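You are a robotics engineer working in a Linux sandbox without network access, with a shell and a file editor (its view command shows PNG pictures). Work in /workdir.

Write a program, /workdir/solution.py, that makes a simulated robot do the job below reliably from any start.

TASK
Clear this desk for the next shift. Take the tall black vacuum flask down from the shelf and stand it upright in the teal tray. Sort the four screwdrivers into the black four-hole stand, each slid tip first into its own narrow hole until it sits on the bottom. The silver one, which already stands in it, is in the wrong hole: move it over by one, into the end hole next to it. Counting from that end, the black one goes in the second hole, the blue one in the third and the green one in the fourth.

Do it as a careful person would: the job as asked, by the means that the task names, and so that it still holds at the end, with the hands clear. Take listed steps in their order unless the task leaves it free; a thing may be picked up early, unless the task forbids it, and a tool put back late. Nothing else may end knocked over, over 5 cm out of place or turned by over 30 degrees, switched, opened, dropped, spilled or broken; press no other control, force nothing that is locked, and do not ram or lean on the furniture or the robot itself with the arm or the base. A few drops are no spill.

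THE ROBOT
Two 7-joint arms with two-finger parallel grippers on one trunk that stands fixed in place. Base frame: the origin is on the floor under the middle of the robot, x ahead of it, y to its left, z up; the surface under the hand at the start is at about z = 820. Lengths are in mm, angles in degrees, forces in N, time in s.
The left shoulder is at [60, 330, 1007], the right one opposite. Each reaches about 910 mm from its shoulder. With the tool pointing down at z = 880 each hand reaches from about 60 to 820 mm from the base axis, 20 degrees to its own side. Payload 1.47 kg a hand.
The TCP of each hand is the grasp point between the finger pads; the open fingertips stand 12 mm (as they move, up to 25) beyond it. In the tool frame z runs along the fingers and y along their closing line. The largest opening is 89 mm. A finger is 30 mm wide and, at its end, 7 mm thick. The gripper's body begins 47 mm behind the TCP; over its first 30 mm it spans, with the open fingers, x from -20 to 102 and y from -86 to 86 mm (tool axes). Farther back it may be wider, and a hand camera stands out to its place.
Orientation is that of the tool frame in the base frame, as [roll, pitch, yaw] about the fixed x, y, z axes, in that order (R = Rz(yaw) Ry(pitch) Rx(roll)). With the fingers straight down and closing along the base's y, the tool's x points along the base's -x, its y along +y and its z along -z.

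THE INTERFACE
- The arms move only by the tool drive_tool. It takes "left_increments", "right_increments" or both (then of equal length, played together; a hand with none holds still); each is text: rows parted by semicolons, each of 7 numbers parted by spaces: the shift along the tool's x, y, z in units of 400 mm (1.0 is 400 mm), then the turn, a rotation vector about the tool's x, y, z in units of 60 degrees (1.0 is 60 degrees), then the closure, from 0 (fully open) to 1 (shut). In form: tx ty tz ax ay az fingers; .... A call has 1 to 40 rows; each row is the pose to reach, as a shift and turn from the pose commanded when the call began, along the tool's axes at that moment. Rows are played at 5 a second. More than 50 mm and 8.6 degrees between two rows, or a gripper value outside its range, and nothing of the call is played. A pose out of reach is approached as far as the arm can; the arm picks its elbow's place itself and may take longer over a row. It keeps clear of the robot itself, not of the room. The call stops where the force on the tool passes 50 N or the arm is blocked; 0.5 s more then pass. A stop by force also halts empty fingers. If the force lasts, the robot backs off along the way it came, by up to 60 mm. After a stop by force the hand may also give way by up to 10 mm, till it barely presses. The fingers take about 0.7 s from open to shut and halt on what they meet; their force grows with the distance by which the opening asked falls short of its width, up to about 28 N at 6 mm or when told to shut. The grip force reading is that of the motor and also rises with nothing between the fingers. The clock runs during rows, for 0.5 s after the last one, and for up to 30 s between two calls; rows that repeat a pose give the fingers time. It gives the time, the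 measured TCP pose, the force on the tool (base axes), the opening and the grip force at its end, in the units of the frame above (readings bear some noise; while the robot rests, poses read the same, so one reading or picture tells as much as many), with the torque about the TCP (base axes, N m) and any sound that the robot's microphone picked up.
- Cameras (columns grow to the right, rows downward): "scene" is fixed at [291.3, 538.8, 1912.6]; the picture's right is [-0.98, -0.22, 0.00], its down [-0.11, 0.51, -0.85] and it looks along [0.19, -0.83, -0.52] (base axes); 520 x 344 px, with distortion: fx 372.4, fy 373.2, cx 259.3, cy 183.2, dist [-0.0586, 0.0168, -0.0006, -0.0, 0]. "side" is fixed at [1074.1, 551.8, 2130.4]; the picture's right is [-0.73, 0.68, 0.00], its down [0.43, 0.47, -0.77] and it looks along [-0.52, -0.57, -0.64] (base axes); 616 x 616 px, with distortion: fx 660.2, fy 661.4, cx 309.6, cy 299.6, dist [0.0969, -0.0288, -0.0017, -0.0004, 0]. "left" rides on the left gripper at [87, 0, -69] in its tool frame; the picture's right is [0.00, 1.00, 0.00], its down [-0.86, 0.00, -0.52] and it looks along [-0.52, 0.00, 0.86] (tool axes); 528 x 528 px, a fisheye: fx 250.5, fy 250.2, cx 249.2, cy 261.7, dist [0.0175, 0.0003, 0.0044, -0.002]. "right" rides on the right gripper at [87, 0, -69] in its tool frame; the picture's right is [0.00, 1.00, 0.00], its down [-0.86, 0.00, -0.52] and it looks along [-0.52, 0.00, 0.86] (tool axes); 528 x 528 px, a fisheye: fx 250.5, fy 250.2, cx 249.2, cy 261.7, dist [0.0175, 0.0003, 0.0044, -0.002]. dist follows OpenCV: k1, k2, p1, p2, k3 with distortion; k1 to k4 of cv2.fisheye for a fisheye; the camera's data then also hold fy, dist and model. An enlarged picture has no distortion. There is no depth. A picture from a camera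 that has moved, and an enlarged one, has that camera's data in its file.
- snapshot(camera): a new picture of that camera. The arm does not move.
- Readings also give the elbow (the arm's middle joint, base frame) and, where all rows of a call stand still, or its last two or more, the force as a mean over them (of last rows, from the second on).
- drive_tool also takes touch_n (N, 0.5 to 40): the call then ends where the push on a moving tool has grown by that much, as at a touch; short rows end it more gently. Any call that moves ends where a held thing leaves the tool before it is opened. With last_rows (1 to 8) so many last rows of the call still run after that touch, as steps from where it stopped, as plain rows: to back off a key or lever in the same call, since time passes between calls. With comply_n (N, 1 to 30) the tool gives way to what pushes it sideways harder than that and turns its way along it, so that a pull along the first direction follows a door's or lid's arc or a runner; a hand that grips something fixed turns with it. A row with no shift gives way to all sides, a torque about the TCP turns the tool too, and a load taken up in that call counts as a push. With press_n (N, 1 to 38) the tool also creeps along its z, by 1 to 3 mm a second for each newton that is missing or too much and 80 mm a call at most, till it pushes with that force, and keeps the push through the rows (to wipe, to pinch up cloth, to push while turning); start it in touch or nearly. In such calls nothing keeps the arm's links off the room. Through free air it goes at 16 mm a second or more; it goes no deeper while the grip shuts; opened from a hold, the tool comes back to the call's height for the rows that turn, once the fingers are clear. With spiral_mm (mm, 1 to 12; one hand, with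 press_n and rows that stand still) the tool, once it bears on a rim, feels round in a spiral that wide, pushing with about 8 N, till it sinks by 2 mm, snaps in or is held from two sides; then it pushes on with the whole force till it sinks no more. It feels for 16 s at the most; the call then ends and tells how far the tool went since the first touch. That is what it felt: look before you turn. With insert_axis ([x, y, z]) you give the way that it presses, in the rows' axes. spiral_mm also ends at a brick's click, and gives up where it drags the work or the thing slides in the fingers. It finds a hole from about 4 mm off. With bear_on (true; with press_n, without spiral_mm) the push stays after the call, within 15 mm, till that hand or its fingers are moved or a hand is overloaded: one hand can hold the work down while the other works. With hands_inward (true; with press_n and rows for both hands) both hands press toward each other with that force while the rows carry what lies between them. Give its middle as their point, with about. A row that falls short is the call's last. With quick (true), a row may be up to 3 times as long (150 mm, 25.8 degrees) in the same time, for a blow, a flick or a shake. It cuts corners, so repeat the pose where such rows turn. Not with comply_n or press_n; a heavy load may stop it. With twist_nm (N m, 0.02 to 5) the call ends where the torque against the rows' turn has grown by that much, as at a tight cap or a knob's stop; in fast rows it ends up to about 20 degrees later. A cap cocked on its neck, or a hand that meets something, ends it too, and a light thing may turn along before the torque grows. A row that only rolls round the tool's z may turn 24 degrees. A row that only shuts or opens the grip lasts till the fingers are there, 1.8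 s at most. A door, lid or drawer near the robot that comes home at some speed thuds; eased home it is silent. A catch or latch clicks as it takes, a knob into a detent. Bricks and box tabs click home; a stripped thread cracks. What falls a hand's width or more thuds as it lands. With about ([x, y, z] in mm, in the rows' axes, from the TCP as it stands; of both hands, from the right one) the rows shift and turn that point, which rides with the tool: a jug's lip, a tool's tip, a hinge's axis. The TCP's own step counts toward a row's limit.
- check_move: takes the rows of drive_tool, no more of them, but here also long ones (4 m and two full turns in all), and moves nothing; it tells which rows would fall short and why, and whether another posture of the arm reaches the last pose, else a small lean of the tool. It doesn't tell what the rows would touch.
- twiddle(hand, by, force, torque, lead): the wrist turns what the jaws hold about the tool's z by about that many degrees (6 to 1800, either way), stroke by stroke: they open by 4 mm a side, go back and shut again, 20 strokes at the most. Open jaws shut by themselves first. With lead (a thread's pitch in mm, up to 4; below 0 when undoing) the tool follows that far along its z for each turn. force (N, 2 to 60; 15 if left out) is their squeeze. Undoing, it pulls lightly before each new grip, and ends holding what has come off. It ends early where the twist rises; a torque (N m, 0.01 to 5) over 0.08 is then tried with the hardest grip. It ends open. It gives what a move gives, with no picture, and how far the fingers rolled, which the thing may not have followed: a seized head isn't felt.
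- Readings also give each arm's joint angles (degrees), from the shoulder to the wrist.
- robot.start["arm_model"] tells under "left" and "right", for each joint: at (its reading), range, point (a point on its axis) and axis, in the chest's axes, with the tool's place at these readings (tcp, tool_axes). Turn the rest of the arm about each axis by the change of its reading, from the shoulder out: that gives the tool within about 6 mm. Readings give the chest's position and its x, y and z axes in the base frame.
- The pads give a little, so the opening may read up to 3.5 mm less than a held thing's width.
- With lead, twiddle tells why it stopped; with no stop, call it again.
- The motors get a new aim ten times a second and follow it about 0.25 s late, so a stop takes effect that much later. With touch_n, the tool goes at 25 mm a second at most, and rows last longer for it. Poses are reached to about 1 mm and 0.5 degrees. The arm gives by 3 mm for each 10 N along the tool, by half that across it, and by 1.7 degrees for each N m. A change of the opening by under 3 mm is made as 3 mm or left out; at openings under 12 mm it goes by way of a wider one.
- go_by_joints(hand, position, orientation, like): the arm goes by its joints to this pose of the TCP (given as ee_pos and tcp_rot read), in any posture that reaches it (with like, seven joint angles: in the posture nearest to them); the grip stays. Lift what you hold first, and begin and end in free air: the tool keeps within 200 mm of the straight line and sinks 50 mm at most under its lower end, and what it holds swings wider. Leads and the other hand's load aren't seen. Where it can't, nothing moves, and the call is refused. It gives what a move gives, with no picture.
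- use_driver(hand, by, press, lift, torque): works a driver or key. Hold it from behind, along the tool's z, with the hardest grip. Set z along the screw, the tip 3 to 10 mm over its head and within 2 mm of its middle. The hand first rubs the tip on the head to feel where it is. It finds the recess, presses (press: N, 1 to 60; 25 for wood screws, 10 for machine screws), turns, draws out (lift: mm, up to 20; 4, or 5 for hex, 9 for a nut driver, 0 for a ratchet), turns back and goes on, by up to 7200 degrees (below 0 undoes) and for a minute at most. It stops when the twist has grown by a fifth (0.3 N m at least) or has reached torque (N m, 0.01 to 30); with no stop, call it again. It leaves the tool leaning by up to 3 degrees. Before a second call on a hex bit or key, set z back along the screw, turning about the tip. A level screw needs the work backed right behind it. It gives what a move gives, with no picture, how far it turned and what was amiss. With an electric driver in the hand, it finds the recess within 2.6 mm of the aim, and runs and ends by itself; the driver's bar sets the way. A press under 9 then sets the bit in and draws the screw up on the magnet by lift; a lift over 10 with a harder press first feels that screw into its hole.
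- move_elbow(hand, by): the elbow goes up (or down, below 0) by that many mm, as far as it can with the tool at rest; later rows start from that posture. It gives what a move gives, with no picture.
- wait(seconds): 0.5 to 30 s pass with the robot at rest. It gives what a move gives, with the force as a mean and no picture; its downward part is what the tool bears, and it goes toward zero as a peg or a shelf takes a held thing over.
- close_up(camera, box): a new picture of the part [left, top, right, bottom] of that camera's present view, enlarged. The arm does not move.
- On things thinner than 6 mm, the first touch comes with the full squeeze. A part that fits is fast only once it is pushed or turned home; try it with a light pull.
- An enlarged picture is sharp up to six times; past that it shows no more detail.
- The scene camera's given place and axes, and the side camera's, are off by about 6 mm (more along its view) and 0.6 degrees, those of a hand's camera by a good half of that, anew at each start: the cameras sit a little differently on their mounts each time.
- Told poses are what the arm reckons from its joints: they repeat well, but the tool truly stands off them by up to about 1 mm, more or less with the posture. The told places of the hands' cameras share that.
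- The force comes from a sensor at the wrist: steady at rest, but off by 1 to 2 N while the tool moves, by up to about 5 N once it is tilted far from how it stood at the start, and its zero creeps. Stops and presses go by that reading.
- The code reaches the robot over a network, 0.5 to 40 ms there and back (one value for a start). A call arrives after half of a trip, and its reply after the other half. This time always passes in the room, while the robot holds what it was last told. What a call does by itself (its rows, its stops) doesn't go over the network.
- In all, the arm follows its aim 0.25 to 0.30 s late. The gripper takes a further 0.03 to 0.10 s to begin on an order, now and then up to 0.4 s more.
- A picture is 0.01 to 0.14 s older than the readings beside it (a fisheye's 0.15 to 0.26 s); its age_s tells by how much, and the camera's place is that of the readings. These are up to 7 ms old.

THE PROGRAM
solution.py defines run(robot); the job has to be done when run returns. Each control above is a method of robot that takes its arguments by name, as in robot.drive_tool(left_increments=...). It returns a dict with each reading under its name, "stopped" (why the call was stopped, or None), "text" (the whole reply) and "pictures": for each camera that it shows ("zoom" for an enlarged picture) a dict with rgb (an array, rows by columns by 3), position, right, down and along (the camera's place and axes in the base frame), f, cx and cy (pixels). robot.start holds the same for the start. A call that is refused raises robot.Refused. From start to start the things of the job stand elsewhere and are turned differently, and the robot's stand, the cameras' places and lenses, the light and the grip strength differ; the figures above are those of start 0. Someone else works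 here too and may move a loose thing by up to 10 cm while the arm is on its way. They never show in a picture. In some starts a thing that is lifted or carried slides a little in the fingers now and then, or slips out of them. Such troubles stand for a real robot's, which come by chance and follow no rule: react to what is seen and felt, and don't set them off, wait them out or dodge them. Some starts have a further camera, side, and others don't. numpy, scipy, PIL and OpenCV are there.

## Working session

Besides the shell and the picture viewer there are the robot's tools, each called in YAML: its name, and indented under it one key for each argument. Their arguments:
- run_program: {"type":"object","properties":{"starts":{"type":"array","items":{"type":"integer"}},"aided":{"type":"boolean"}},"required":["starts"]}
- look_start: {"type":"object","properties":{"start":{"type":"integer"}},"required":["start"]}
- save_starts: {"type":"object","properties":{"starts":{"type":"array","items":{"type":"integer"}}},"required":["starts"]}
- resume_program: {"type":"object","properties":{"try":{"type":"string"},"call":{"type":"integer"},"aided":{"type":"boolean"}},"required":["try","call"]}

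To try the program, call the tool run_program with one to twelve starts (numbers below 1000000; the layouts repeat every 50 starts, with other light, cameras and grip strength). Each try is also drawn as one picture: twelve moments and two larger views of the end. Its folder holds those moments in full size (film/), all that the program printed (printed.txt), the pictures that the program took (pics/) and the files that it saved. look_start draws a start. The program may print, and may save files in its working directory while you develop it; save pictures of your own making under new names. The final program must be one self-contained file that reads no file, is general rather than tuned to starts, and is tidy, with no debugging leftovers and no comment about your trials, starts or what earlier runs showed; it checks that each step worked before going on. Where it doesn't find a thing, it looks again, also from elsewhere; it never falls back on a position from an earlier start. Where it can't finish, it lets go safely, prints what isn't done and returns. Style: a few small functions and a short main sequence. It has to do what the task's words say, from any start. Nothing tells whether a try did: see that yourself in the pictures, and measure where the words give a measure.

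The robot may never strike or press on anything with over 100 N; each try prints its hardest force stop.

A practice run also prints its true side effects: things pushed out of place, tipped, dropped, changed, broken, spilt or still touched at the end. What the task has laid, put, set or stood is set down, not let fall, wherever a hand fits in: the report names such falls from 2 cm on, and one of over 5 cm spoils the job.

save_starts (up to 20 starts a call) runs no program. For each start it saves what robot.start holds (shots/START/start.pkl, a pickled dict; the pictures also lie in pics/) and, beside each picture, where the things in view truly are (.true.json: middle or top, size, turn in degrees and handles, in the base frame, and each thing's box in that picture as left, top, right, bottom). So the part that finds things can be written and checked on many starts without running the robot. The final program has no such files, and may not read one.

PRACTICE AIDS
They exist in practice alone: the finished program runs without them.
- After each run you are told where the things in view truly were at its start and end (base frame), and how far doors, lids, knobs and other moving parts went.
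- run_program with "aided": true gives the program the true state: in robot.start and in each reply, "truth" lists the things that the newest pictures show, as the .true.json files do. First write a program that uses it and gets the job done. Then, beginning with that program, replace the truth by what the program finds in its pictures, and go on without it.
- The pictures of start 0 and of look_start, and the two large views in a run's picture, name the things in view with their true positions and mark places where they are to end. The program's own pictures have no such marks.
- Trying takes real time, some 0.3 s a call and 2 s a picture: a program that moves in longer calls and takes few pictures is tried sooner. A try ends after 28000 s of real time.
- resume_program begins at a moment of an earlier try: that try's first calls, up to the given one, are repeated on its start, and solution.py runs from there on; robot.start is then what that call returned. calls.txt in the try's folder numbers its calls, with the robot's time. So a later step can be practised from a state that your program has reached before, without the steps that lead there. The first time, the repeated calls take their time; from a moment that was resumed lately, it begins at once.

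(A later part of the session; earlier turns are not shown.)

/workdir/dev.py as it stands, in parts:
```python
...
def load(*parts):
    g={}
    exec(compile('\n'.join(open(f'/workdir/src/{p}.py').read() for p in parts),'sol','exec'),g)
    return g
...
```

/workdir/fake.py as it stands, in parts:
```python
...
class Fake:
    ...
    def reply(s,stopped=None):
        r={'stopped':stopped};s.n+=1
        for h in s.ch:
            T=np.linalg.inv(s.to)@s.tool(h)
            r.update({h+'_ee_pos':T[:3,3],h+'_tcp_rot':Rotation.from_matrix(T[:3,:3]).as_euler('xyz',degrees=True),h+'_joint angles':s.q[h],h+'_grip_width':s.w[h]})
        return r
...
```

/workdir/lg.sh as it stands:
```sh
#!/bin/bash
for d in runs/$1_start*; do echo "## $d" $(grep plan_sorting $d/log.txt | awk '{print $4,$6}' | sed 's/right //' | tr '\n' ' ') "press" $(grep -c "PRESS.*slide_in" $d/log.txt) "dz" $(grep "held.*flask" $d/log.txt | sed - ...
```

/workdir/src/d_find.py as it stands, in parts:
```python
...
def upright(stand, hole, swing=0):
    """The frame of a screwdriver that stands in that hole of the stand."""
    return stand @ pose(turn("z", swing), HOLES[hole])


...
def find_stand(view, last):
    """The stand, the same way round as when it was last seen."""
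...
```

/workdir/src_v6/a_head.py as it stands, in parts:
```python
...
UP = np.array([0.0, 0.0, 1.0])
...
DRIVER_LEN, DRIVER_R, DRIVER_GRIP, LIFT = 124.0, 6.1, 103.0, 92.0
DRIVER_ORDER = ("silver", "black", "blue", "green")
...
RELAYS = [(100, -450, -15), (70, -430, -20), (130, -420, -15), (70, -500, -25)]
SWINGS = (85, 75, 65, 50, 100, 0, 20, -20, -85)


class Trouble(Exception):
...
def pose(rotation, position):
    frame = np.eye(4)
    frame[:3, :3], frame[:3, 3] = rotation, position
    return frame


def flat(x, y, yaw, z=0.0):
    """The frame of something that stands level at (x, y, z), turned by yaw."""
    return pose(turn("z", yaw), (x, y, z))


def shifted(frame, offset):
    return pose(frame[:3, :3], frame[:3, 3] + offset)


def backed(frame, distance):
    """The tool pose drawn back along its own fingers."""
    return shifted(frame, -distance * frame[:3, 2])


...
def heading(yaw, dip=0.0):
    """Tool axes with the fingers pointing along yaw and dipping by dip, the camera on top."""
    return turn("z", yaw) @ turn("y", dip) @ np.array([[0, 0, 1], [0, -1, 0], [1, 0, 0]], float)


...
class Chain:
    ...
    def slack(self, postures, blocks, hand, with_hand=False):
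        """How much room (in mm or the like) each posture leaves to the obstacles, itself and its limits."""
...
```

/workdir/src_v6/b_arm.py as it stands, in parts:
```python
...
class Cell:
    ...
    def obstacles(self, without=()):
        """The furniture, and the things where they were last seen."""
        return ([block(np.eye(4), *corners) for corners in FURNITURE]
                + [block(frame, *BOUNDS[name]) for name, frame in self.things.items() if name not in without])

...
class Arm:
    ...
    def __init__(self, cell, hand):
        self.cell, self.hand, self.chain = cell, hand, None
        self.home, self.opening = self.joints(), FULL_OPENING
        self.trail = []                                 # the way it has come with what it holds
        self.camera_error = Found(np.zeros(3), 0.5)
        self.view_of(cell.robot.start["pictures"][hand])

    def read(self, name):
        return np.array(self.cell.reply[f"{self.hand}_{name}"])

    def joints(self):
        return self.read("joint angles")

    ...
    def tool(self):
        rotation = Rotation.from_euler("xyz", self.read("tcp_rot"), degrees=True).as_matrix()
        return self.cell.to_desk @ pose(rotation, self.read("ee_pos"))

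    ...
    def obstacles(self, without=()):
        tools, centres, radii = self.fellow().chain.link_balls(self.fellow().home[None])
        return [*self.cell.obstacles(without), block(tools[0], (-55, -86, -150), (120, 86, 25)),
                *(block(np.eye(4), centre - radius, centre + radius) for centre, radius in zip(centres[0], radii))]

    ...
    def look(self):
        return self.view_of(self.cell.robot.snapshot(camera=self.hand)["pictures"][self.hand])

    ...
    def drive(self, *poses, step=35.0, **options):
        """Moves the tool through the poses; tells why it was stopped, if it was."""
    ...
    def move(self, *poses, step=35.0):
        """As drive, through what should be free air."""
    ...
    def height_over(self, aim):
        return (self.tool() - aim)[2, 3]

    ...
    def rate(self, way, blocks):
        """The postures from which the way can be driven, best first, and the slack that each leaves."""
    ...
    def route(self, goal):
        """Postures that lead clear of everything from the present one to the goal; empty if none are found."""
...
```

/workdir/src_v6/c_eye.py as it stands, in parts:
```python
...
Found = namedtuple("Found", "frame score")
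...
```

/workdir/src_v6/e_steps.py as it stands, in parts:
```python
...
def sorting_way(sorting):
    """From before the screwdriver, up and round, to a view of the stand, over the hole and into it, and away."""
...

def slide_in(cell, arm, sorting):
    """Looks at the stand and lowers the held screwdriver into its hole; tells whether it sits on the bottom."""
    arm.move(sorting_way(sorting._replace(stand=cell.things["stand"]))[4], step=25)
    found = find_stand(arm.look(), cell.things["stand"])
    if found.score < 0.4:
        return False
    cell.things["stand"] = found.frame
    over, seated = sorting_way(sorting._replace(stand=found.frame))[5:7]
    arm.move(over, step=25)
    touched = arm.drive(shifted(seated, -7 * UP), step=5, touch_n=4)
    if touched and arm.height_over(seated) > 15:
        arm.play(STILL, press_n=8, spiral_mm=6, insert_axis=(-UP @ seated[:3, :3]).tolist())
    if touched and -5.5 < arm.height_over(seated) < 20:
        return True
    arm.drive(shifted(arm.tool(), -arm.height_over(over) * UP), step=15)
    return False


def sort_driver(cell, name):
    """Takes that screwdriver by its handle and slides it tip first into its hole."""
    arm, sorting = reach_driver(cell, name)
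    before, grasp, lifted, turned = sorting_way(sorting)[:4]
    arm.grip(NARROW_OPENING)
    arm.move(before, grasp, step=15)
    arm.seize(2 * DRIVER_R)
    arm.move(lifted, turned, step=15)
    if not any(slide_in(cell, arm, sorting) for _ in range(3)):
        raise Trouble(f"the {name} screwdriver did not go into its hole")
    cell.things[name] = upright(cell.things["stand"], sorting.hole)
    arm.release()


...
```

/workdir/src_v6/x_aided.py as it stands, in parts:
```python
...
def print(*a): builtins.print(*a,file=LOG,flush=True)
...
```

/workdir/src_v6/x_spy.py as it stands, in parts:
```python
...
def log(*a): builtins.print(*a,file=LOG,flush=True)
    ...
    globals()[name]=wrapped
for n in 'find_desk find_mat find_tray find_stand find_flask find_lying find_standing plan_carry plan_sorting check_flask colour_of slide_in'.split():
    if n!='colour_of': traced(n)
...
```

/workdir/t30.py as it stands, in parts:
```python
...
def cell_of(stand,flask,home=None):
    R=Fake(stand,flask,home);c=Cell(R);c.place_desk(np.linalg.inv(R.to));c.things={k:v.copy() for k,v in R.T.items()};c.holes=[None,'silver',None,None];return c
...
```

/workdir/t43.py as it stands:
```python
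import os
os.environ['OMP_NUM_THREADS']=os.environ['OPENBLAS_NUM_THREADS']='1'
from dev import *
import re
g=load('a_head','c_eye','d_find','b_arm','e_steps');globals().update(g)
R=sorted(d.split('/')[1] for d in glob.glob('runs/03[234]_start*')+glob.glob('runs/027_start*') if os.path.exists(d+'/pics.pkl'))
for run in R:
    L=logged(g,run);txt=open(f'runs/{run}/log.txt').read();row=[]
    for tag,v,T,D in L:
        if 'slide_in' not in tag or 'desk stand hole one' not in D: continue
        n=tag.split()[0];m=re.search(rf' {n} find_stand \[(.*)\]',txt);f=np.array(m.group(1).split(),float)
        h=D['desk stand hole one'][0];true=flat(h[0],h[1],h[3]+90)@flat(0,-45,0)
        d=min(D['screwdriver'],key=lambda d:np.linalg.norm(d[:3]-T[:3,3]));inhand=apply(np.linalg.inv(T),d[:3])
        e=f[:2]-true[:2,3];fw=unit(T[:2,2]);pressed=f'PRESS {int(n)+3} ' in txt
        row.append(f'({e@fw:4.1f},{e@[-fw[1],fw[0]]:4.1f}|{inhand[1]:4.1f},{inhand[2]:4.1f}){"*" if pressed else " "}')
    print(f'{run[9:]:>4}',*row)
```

```bash
cd /workdir && python - <<'E'
p='src/e_steps.py';s=open(p).read()
old=s[s.index('def slide_in'):s.index('def sort_driver')]
new='''def lower_driver(arm, sorting):
    """Lowers the held screwdriver till it touches; tells whether that was on the bottom, and lifts it out if not."""
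    over, seated = sorting_way(sorting)[5:7]
    arm.move(over, step=25)
    touched = arm.drive(shifted(seated, -7 * UP), step=5, touch_n=4)
    if touched and -5.5 < arm.height_over(seated) < 15:
        return True
    arm.drive(shifted(arm.tool(), -arm.height_over(over) * UP), step=15)
    return False


def slide_in(cell, arm, sorting):
    """Looks at the stand and feels for the hole around the aim; tells whether the screwdriver sits on its bottom."""
    arm.move(sorting_way(sorting._replace(stand=cell.things["stand"]))[4], step=25)
    stand, score = find_stand(arm.look(), cell.things["stand"])
    if score < 0.4:
        return False
    cell.things["stand"] = stand
    for offset in sorted(HOLE_OFFSETS, key=lambda offset: np.linalg.norm(offset - 0.8 * arm.hole_offset)):
        if lower_driver(arm, sorting._replace(stand=stand @ flat(*offset, 0))):
            arm.hole_offset = offset
            return True
    return False


'''
s=s.replace(old,new);open(p,'w').write(s)
p='src/b_arm.py';s=open(p).read()
s=s.replace('''        self.camera_error = Found(np.zeros(3), 0.5)
''','''        self.hole_offset = np.zeros(2)                  # where it last felt a hole, from where it saw it
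        self.camera_error = Found(np.zeros(3), 0.5)
''');open(p,'w').write(s)
p='src/a_head.py';s=open(p).read()
s=s.replace('''SWINGS = (85, 75, 65, 50, 100, 0, 20, -20, -85)
''','''SWINGS = (85, 75, 65, 50, 100, 0, 20, -20, -85)
HOLE_OFFSETS = np.array([(across, along) for across in (0, -3.8, 3.8) for along in (0, -3.8, 3.8)])
''');open(p,'w').write(s)
p='src/x_spy.py';s=open(p).read()
s=s.replace("colour_of slide_in'","colour_of slide_in lower_driver'");open(p,'w').write(s)
p='lg.sh';s=open(p).read()
s=s.replace('''"press" $(grep -c "PRESS.*slide_in" $d/log.txt)''','''"tries" $(grep -E " lower_driver (True|False)" $d/log.txt | awk '{printf substr($3,1,1)}') "tilt" $(tail -1 $d/log.txt | grep -oE "[0-9]+\\](\\[| cam)" | tr -dc '0-9\\n' | tr '\\n' ,)''');open(p,'w').write(s)
E
./mk.sh x_spy.py
```

```text
1299 solution.py
```

run_program:
  starts: [96,85,142,103]
  aided: true

```text
start 96: the program ran to its end; ended at 361 s after 225 calls; force stops 0; side effects: none; picture: runs/036_start96/film.png
truly, at the start (base frame, mm): vacuum flask middle [712.0, -87.0, 1416.0], turned -63.0 degrees; job tray middle [640.0, 250.0, 836.0], turned -90.0 degrees; screwdriver middle [622.0, 57.0, 890.0], turned -90.0 degrees; desk stand hole one top [620.0, 85.0, 828.0], turned -90.0 degrees; screwdriver middle [548.0, -80.0, 826.0], turned -90.0 degrees; desk stand hole two top [620.0, 55.0, 828.0], turned -90.0 degrees; screwdriver middle [548.0, -130.0, 826.0], turned -90.0 degrees; desk stand hole three top [620.0, 25.0, 828.0], turned -90.0 degrees; screwdriver middle [548.0, -180.0, 826.0], turned -90.0 degrees; desk stand hole four top [620.0, -5.0, 828.0], turned -90.0 degrees; hot air wand cord middle [640.0, 210.0, 1198.0]; soldering iron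 cord middle [659.0, 311.0, 1330.0]; wide rework station hot air switch middle [667.0, 350.0, 1340.0], turned to -12.0 degrees (shut -12.0, open 12.0); wide rework station iron switch middle [667.0, 286.0, 1340.0], turned to -12.0 degrees (shut -12.0, open 12.0); shelf power supply power switch middle [606.0, 126.0, 1335.0], turned to 12.0 degrees (shut -12.0, open 12.0); wide rework station air flow dial middle [661.0, 318.0, 1374.0], turned to 120.0 degrees (shut 0.0, open 240.0)
truly, at the end (base frame, mm): vacuum flask middle [643.0, 225.0, 934.0], turned -67.0 degrees; job tray middle [640.0, 250.0, 836.0], turned -90.0 degrees; screwdriver middle [617.0, 86.0, 890.0], turned -92.0 degrees; desk stand hole one top [619.0, 85.0, 828.0], turned -90.0 degrees; screwdriver middle [617.0, 57.0, 890.0], turned -159.0 degrees; desk stand hole two top [619.0, 55.0, 828.0], turned -90.0 degrees; screwdriver middle [618.0, 25.0, 890.0], turned 169.0 degrees; desk stand hole three top [620.0, 25.0, 828.0], turned -90.0 degrees; screwdriver middle [619.0, -7.0, 890.0], turned 123.0 degrees; desk stand hole four top [620.0, -5.0, 828.0], turned -90.0 degrees; screwdriver stand middle [619.0, 40.0, 857.0], turned -90.0 degrees; hot air wand cord middle [641.0, 210.0, 1198.0]; soldering iron cord middle [659.0, 311.0, 1330.0]; wide rework station hot air switch middle [667.0, 350.0, 1340.0], turned to -12.0 degrees (shut -12.0, open 12.0); wide rework station iron switch middle [667.0, 286.0, 1340.0], turned to -12.0 degrees (shut -12.0, open 12.0); shelf power supply power switch middle [606.0, 126.0, 1335.0], turned to 12.0 degrees (shut -12.0, open 12.0)
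truly, parts that move: wide rework station hot air switch turns from -12 (shut) to 12 (open) degrees: -12 at the start, -12 to -12 on the way, -12 at the end; wide rework station iron switch turns from -12 (shut) to 12 (open) degrees: -12 at the start, -12 to -12 on the way, -12 at the end; shelf power supply power switch turns from -12 (shut) to 12 (open) degrees: 12 at the start, 12 to 12 on the way, 12 at the end; wide rework station air flow dial turns from 0 (shut) to 240 (open) degrees: 120 at the start, 120 to 120 on the way, 120 at the end; shelf power supply output button slides from 0 (shut) to 3 (open) mm: -0 at the start, -0 to -0 on the way, -0 at the end; shelf power supply voltage dial turns from 0 (shut) to 240 (open) degrees: 120 at the start, 120 to 120 on the way, 120 at the end; wide rework station iron heat dial turns from 0 (shut) to 240 (open) degrees: 0 at the start, 0 to 0 on the way, 0 at the end; stereo microscope ring light switch turns from -12 (shut) to 12 (open) degrees: -12 at the start, -12 to -12 on the way, -12 at the end
Done: the flask stands in the tray and the screwdrivers are sorted.

start 85: the program ran to its end; ended at 612 s after 384 calls; force stops 0; side effects: none; picture: runs/036_start85/film.png
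truly, at the start (base frame, mm): vacuum flask middle [801.0, -85.0, 1416.0], turned 91.0 degrees; job tray middle [740.0, 350.0, 836.0], turned -90.0 degrees; screwdriver middle [722.0, 157.0, 890.0], turned -90.0 degrees; desk stand hole one top [720.0, 185.0, 828.0], turned -90.0 degrees; screwdriver middle [648.0, 20.0, 826.0], turned -90.0 degrees; desk stand hole two top [720.0, 155.0, 828.0], turned -90.0 degrees; screwdriver middle [648.0, -30.0, 826.0], turned -90.0 degrees; desk stand hole three top [720.0, 125.0, 828.0], turned -90.0 degrees; screwdriver middle [648.0, -80.0, 826.0], turned -90.0 degrees; desk stand hole four top [720.0, 95.0, 828.0], turned -90.0 degrees; shelf power supply power switch middle [706.0, 226.0, 1335.0], turned to 12.0 degrees (shut -12.0, open 12.0); hot air wand cord middle [740.0, 310.0, 1198.0]; shelf power supply voltage dial middle [700.0, 213.0, 1374.0], turned to 120.0 degrees (shut 0.0, open 240.0); shelf power supply output button middle [707.0, 158.0, 1378.0], slid to -0.0 (shut 0.0, open 3.0)
truly, at the end (base frame, mm): vacuum flask middle [709.0, 375.0, 934.0], turned 109.0 degrees; job tray middle [740.0, 350.0, 836.0], turned -90.0 degrees; screwdriver middle [720.0, 187.0, 890.0], turned -104.0 degrees; desk stand hole one top [720.0, 185.0, 828.0], turned -90.0 degrees; screwdriver middle [722.0, 153.0, 890.0], turned 164.0 degrees; desk stand hole two top [720.0, 155.0, 828.0], turned -90.0 degrees; screwdriver middle [722.0, 125.0, 890.0], turned 145.0 degrees; desk stand hole three top [720.0, 125.0, 828.0], turned -90.0 degrees; screwdriver middle [721.0, 93.0, 890.0], turned 116.0 degrees; desk stand hole four top [720.0, 95.0, 828.0], turned -90.0 degrees; screwdriver stand middle [720.0, 140.0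, 857.0], turned -90.0 degrees; hot air wand cord middle [740.0, 310.0, 1198.0]; shelf power supply power switch middle [706.0, 226.0, 1335.0], turned to 12.0 degrees (shut -12.0, open 12.0); shelf power supply voltage dial middle [700.0, 213.0, 1374.0], turned to 120.0 degrees (shut 0.0, open 240.0); shelf power supply output button middle [707.0, 158.0, 1378.0], slid to -0.0 (shut 0.0, open 3.0); soldering iron cord middle [759.0, 411.0, 1330.0]
truly, parts that move: shelf power supply power switch turns from -12 (shut) to 12 (open) degrees: 12 at the start, 12 to 12 on the way, 12 at the end; shelf power supply voltage dial turns from 0 (shut) to 240 (open) degrees: 120 at the start, 120 to 120 on the way, 120 at the end; shelf power supply output button slides from 0 (shut) to 3 (open) mm: -0 at the start, -0 to -0 on the way, -0 at the end; light bar wall switch turns from -12 (shut) to 12 (open) degrees: 12 at the start, 12 to 12 on the way, 12 at the end; wide rework station iron heat dial turns from 0 (shut) to 240 (open) degrees: 0 at the start, 0 to 0 on the way, 0 at the end
Done: the flask stands in the tray and the screwdrivers are sorted.

start 142: the program ran to its end; ended at 448 s after 285 calls; force stops 0; side effects: none; picture: runs/036_start142/film.png
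truly, at the start (base frame, mm): vacuum flask middle [585.0, 569.0, 1416.0], turned 138.0 degrees; job tray middle [276.0, 771.0, 836.0], turned -45.0 degrees; screwdriver middle [400.0, 622.0, 890.0], turned -45.0 degrees; desk stand hole one top [378.0, 640.0, 828.0], turned -45.0 degrees; screwdriver middle [444.0, 473.0, 826.0], turned -45.0 degrees; desk stand hole two top [400.0, 619.0, 828.0], turned -45.0 degrees; screwdriver middle [480.0, 437.0, 826.0], turned -45.0 degrees; desk stand hole three top [421.0, 598.0, 828.0], turned -45.0 degrees; screwdriver middle [515.0, 402.0, 826.0], turned -45.0 degrees; desk stand hole four top [442.0, 576.0, 828.0], turned -45.0 degrees; hot air wand cord middle [304.0, 743.0, 1198.0]; soldering iron cord middle [246.0, 828.0, 1330.0]; wide rework station iron switch middle [270.0, 815.0, 1340.0], turned to -12.0 degrees (shut -12.0, open 12.0); wide rework station hot air switch middle [224.0, 861.0, 1340.0], turned to -12.0 degrees (shut -12.0, open 12.0); shelf power supply power switch middle [339.0, 659.0, 1335.0], turned to 12.0 degrees (shut -12.0, open 12.0); wide rework station iron heat dial middle [292.0, 784.0, 1374.0], turned to 0.0 degrees (shut 0.0, open 240.0)
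truly, at the end (base frame, mm): vacuum flask middle [247.0, 779.0, 934.0], turned 155.0 degrees; job tray middle [276.0, 771.0, 836.0], turned -45.0 degrees; screwdriver middle [376.0, 640.0, 890.0], turned -55.0 degrees; desk stand hole one top [378.0, 640.0, 828.0], turned -45.0 degrees; screwdriver middle [399.0, 622.0, 890.0], turned -140.0 degrees; desk stand hole two top [400.0, 619.0, 828.0], turned -45.0 degrees; screwdriver middle [422.0, 599.0, 890.0], turned -141.0 degrees; desk stand hole three top [421.0, 598.0, 828.0], turned -45.0 degrees; screwdriver middle [439.0, 577.0, 890.0], turned 160.0 degrees; desk stand hole four top [442.0, 576.0, 828.0], turned -45.0 degrees; screwdriver stand middle [410.0, 608.0, 857.0], turned -45.0 degrees; hot air wand cord middle [304.0, 743.0, 1198.0]; shelf power supply power switch middle [339.0, 659.0, 1335.0], turned to 12.0 degrees (shut -12.0, open 12.0); shelf power supply voltage dial middle [344.0, 645.0, 1374.0], turned to 120.0 degrees (shut 0.0, open 240.0)
truly, parts that move: wide rework station iron switch turns from -12 (shut) to 12 (open) degrees: -12 at the start, -12 to -12 on the way, -12 at the end; wide rework station hot air switch turns from -12 (shut) to 12 (open) degrees: -12 at the start, -12 to -12 on the way, -12 at the end; shelf power supply power switch turns from -12 (shut) to 12 (open) degrees: 12 at the start, 12 to 12 on the way, 12 at the end; wide rework station iron heat dial turns from 0 (shut) to 240 (open) degrees: 0 at the start, 0 to 0 on the way, 0 at the end; shelf power supply voltage dial turns from 0 (shut) to 240 (open) degrees: 120 at the start, 120 to 120 on the way, 120 at the end; light bar wall switch turns from -12 (shut) to 12 (open) degrees: 12 at the start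, 12 to 12 on the way, 12 at the end; stereo microscope focus knob turns from 0 (shut) to 240 (open) degrees: 0 at the start, 0 to 0 on the way, 0 at the end; wide rework station air flow dial turns from 0 (shut) to 240 (open) degrees: 120 at the start, 120 to 120 on the way, 120 at the end
Done: the flask stands in the tray and the screwdrivers are sorted.

start 103: the program ran to its end; ended at 427 s after 281 calls; force stops 0; side effects: none; picture: runs/036_start103/film.png
truly, at the start (base frame, mm): vacuum flask middle [456.0, -560.0, 1416.0], turned 44.0 degrees; job tray middle [629.0, -276.0, 836.0], turned -135.0 degrees; screwdriver middle [480.0, -400.0, 890.0], turned -135.0 degrees; desk stand hole one top [499.0, -378.0, 828.0], turned -135.0 degrees; screwdriver middle [331.0, -444.0, 826.0], turned -135.0 degrees; desk stand hole two top [477.0, -400.0, 828.0], turned -135.0 degrees; screwdriver middle [296.0, -480.0, 826.0], turned -135.0 degrees; desk stand hole three top [456.0, -421.0, 828.0], turned -135.0 degrees; screwdriver middle [260.0, -515.0, 826.0], turned -135.0 degrees; desk stand hole four top [435.0, -442.0, 828.0], turned -135.0 degrees; light bar wall switch middle [257.0, -809.0, 1067.0], turned to 12.0 degrees (shut -12.0, open 12.0); shelf power supply output button middle [470.0, -388.0, 1378.0], slid to -0.0 (shut 0.0, open 3.0)
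truly, at the end (base frame, mm): vacuum flask middle [643.0, -249.0, 934.0], turned 65.0 degrees; job tray middle [629.0, -276.0, 836.0], turned -135.0 degrees; screwdriver middle [498.0, -376.0, 890.0], turned -137.0 degrees; desk stand hole one top [498.0, -378.0, 828.0], turned -135.0 degrees; screwdriver middle [475.0, -399.0, 890.0], turned 162.0 degrees; desk stand hole two top [477.0, -400.0, 828.0], turned -135.0 degrees; screwdriver middle [453.0, -421.0, 890.0], turned 174.0 degrees; desk stand hole three top [456.0, -421.0, 828.0], turned -135.0 degrees; screwdriver middle [434.0, -445.0, 890.0], turned 69.0 degrees; desk stand hole four top [435.0, -442.0, 828.0], turned -135.0 degrees; screwdriver stand middle [467.0, -410.0, 857.0], turned -135.0 degrees; hot air wand cord middle [601.0, -304.0, 1198.0]; shelf power supply power switch middle [517.0, -339.0, 1335.0], turned to 12.0 degrees (shut -12.0, open 12.0); shelf power supply output button middle [470.0, -388.0, 1378.0], slid to -0.0 (shut 0.0, open 3.0); shelf power supply voltage dial middle [504.0, -344.0, 1374.0], turned to 120.0 degrees (shut 0.0, open 240.0)
truly, parts that move: light bar wall switch turns from -12 (shut) to 12 (open) degrees: 12 at the start, 12 to 12 on the way, 12 at the end; shelf power supply output button slides from 0 (shut) to 3 (open) mm: -0 at the start, -0 to -0 on the way, -0 at the end; shelf power supply power switch turns from -12 (shut) to 12 (open) degrees: 12 at the start, 12 to 12 on the way, 12 at the end; shelf power supply voltage dial turns from 0 (shut) to 240 (open) degrees: 120 at the start, 120 to 120 on the way, 120 at the end; wide rework station iron heat dial turns from 0 (shut) to 240 (open) degrees: 0 at the start, 0 to 0 on the way, 0 at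 the end; stereo microscope focus knob turns from 0 (shut) to 240 (open) degrees: 0 at the start, 0 to 0 on the way, 0 at the end; stereo microscope ring light switch turns from -12 (shut) to 12 (open) degrees: -12 at the start, -12 to -12 on the way, -12 at the end; wide rework station iron switch turns from -12 (shut) to 12 (open) degrees: -12 at the start, -12 to -12 on the way, -12 at the end
Trouble: the right arm found no clear route.
Done: the flask stands in the tray and the screwdrivers are sorted.
```

```bash
cd /workdir && ./lg.sh 036 | cut -c1-210; grep -B8 "no clear route" runs/036_start103/log.txt | tr -s ' ' | cut -c1-190 | grep -v -E "find_standing|find_lying"; for s in 96 85 103; do grep "STOP.*lower_driver" runs/036_start$s/log.txt | sed -E 's/.*\[ *([-0-9.]+) +([-0-9.]+) +([-0-9.]+) *\].*/\3/' | tr '\n' ' '; echo; done
```

```text
## runs/036_start103 85 85 85/120 85 85 tries FTTTT tilt 4,4,2,2, dz 132.1/1. 131.5/1. 130.9/0.
>>> Trouble: the right arm found no clear route.
## runs/036_start142 left 85 left 85 left 85 left 85/-120 tries FTFTTFT tilt 5,2,2,4, dz 135.2/1. 134.5/1. 134.6/0.
## runs/036_start85 75 85 85 85 tries FFFTFFFFTTT tilt 2,2,0,1, dz 127.7/1. 134.0/1. 133.8/0. 131.6/1. 138.7/3. 137.2/2.
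 CHANGE 164 move_flask/carry_flask/release/grip flask [109.9 109.4 829. 110. 2. ] [106.5 108.3 828. 109. 0. ] tcp [ 62.6 182.8 965.1]
## runs/036_start96 85 85 85 85 tries TFFFFFFFFFTTT tilt 4,2,0,4, dz 132.7/2. 132.8/1. 131.6/0.
217 t=339 == sort_driver green 
 217 plan_sorting green right swing 85
>>> Trouble: the right arm found no clear route.
935.5 955. 955.1 955. 955. 954.9 954.8 954.9 954.7 954.7 931.6 930.8 933.1 
958.1 958.2 958.1 935.1 955.3 955.4 955.3 999.3 932.5 933. 930.3 
958.8 935.8 930.8 931.5 930.5 
```

```bash
cd /workdir && grep -v -E "find_standing|OFF|find_tray|find_flask|find_lying (green|blue)" runs/036_start96/log.txt | sed -n '/sort_driver black/,/sort_driver blue/p' | grep -E "find_stand|STOP|held" | tr -s ' ' | sed -E 's/stopped in.*//; s/sort_driver.*drive//' | awk '/find_stand/||/STOP/{print; s=1; next} s{print; s=0}' | cut -c1-100 | paste - - | head -16; python - <<'E'
import re
s=open('/workdir/t43.py').read()
s=re.sub(r"R=sorted.*","R=['036_start96','036_start85','036_start142']",s);exec(s)
E
```

```text
 117 find_stand [ 104.1 -101.7 820. -0.6] s=0.70	 held 118 [ 102. -106. 1023.] [-42.4 2.4 21.3] 1.0 w 13.3
 STOP 119  [ 101.9 -105.3 955. ] 	 held 119 [ 102. -105. 955.] [-42. 1.3 22. ] 1.0 w 13.3
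 STOP 122  [ 101.6 -108.8 955.1] 	 held 122 [ 102. -109. 955.] [-42.2 1.5 21.4] 1.0 w 13.3
 STOP 125  [ 102.8 -102. 955. ] 	 held 125 [ 103. -102. 955.] [-42. 2.2 21.7] 1.0 w 13.3
 STOP 128  [ 98.1 -105. 955. ] 	 held 128 [ 98. -105. 955.] [-42. 2.1 20.8] 0.0 w 13.3
 STOP 131  [ 107. -106.2 954.9] 	 held 131 [ 107. -106. 955.] [-41.9 2.1 20.9] 0.0 w 13.3
 STOP 134  [ 99.1 -109.7 954.8] 	 held 134 [ 99. -110. 955.] [-41.9 1.7 21.3] 0.0 w 12.0
 STOP 137  [ 98.5 -101.7 954.9] 	 held 137 [ 99. -102. 955.] [-41.9 1.7 20.5] 1.0 w 12.0
 STOP 140  [ 107. -109.1 954.7] 	 held 140 [ 107. -109. 955.] [-41.7 2.1 20.8] 1.0 w 12.0
 STOP 143  [ 105.9 -101.4 954.7] 	 held 143 [ 106. -101. 955.] [-41.8 2.2 21.1] 1.0 w 12.0
 146 find_stand [ 104. -101.6 820. -0.5] s=0.72	 held 147 [ 103. -106. 1022.] [-41.4 1.5 21.5] 1.0 w 11.7
 STOP 148  [ 101.9 -104.6 931.6] 	 held 148 [ 102. -105. 932.] [-41.6 2.3 20.4] 1.0 w 11.7
 161 find_stand [103.4 -98.2 820. -0.6] s=0.72	
  96 (-1.9, 1.7| 1.1,31.8)  (-1.5, 3.7| 1.5,20.7)  (-1.4, 2.8| 1.9,20.5)  (-1.9, 2.9| 1.8,19.4)  (-0.7, 3.0| 1.4,19.2) 
  85 ( 1.9,-3.2|-0.2,31.5)  ( 3.8,-2.2|-0.5,20.9)  ( 3.5,-2.1|-0.4,21.1)  ( 2.9,-1.8|-0.3,21.2) 
 142 ( 0.2, 1.1|-0.0,32.5)  ( 0.3, 1.1| 0.2,19.9)  ( 0.2, 1.8| 0.5,18.9)  ( 2.2, 0.5| 0.5,19.8) 
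```

```bash
cd /workdir && python - <<'E'
p='src/a_head.py';s=open(p).read()
s=s.replace('''HOLE_OFFSETS = np.array([(across, along) for across in (0, -3.8, 3.8) for along in (0, -3.8, 3.8)])
''','''HOLE_OFFSETS = [2.6 * np.array(step) for step in itertools.product(range(-2, 3), repeat=2) if np.hypot(*step) < 2.5]
''');open(p,'w').write(s)
E
cat > t44.py <<'E'
from t30 import *
P=pickle.load(open('runs/036_start103/pics.pkl','rb'));r=[p for p in P if p[0].startswith('217 ')][0][3]
c=cell_of((-510,-145,45),(208,-242,89),3);a=c.arms[0];c.reply=dict(c.reply);c.reply['right_joint angles']=r['right_joint angles'];c.reply['right_grip_width']=38
c.things['flask']=flat(122,105,110,828)
for k,n in enumerate(DRIVER_ORDER[:3]): c.things[n]=upright(c.things['stand'],k)
print(a.joints(),a.slack(a.joints()))
hold = backed(pose(heading(0), DRIVER_GRIP * UP), 19.4)
for spin in (0,120,-120):
  for _ in range(4):
    w=sorting_way(Sorting(c.things['green'],hold,c.things['stand'],3,85,spin));Q,S=a.rate(w,a.obstacles())
    print(spin,len(Q),(S>0).sum(),S[:4].round(),Q[0].round(),a.slack(Q[0]).round(),len(a.route(Q[0])))
E
python t44.py
```

```text
[ 42.7 -25.7  20.8 147.9 140.6 -69.3 -63.4] 47.400000000000006
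0 137 7 [16. 16. 15. 15.] [  -4.  -59.  -33.  161.  -29.   76. -150.] 28.0 2
0 121 9 [16. 15. 15. 14.] [  -4.  -59.  -33.  161.  -29.   76. -150.] 28.0 2
0 124 2 [16.  3. -4. -4.] [ -11.  -56.  -28.  161.  -24.   73. -155.] 28.0 2
0 122 7 [16. 16. 16. 14.] [ -10.  -56.  -28.  161.  -24.   73. -154.] 28.0 2
120 110 3 [  7.   4.   4. -16.] [ -12.  -56.  -27.  161.  -23.   73. -156.] 28.0 2
120 113 9 [17. 17. 16. 16.] [   5.  -65.  -39.  160.  -35.   81. -142.] 28.0 2
120 128 5 [17. 17. 16. 16.] [   3.  -63.  -38.  160.  -34.   80. -144.] 28.0 2
120 119 5 [16. 15. 15.  4.] [  -3.  -60.  -34.  160.  -30.   77. -149.] 28.0 2
-120 122 0 [-57. -57. -65. -67.] [-90. -65.  39. 160.  35.  81. 148.] -33.0 4
-120 116 0 [-57. -57. -57. -57.] [-87. -63.  37. 160.  33.  79. 150.] -42.0 6
-120 102 0 [-56. -62. -62. -62.] [-99. -72.  44. 159.  41.  87. 141.] 9.0 4
-120 135 0 [-56. -57. -57. -57.] [-97. -70.  43. 159.  40.  86. 143.] -2.0 4
```

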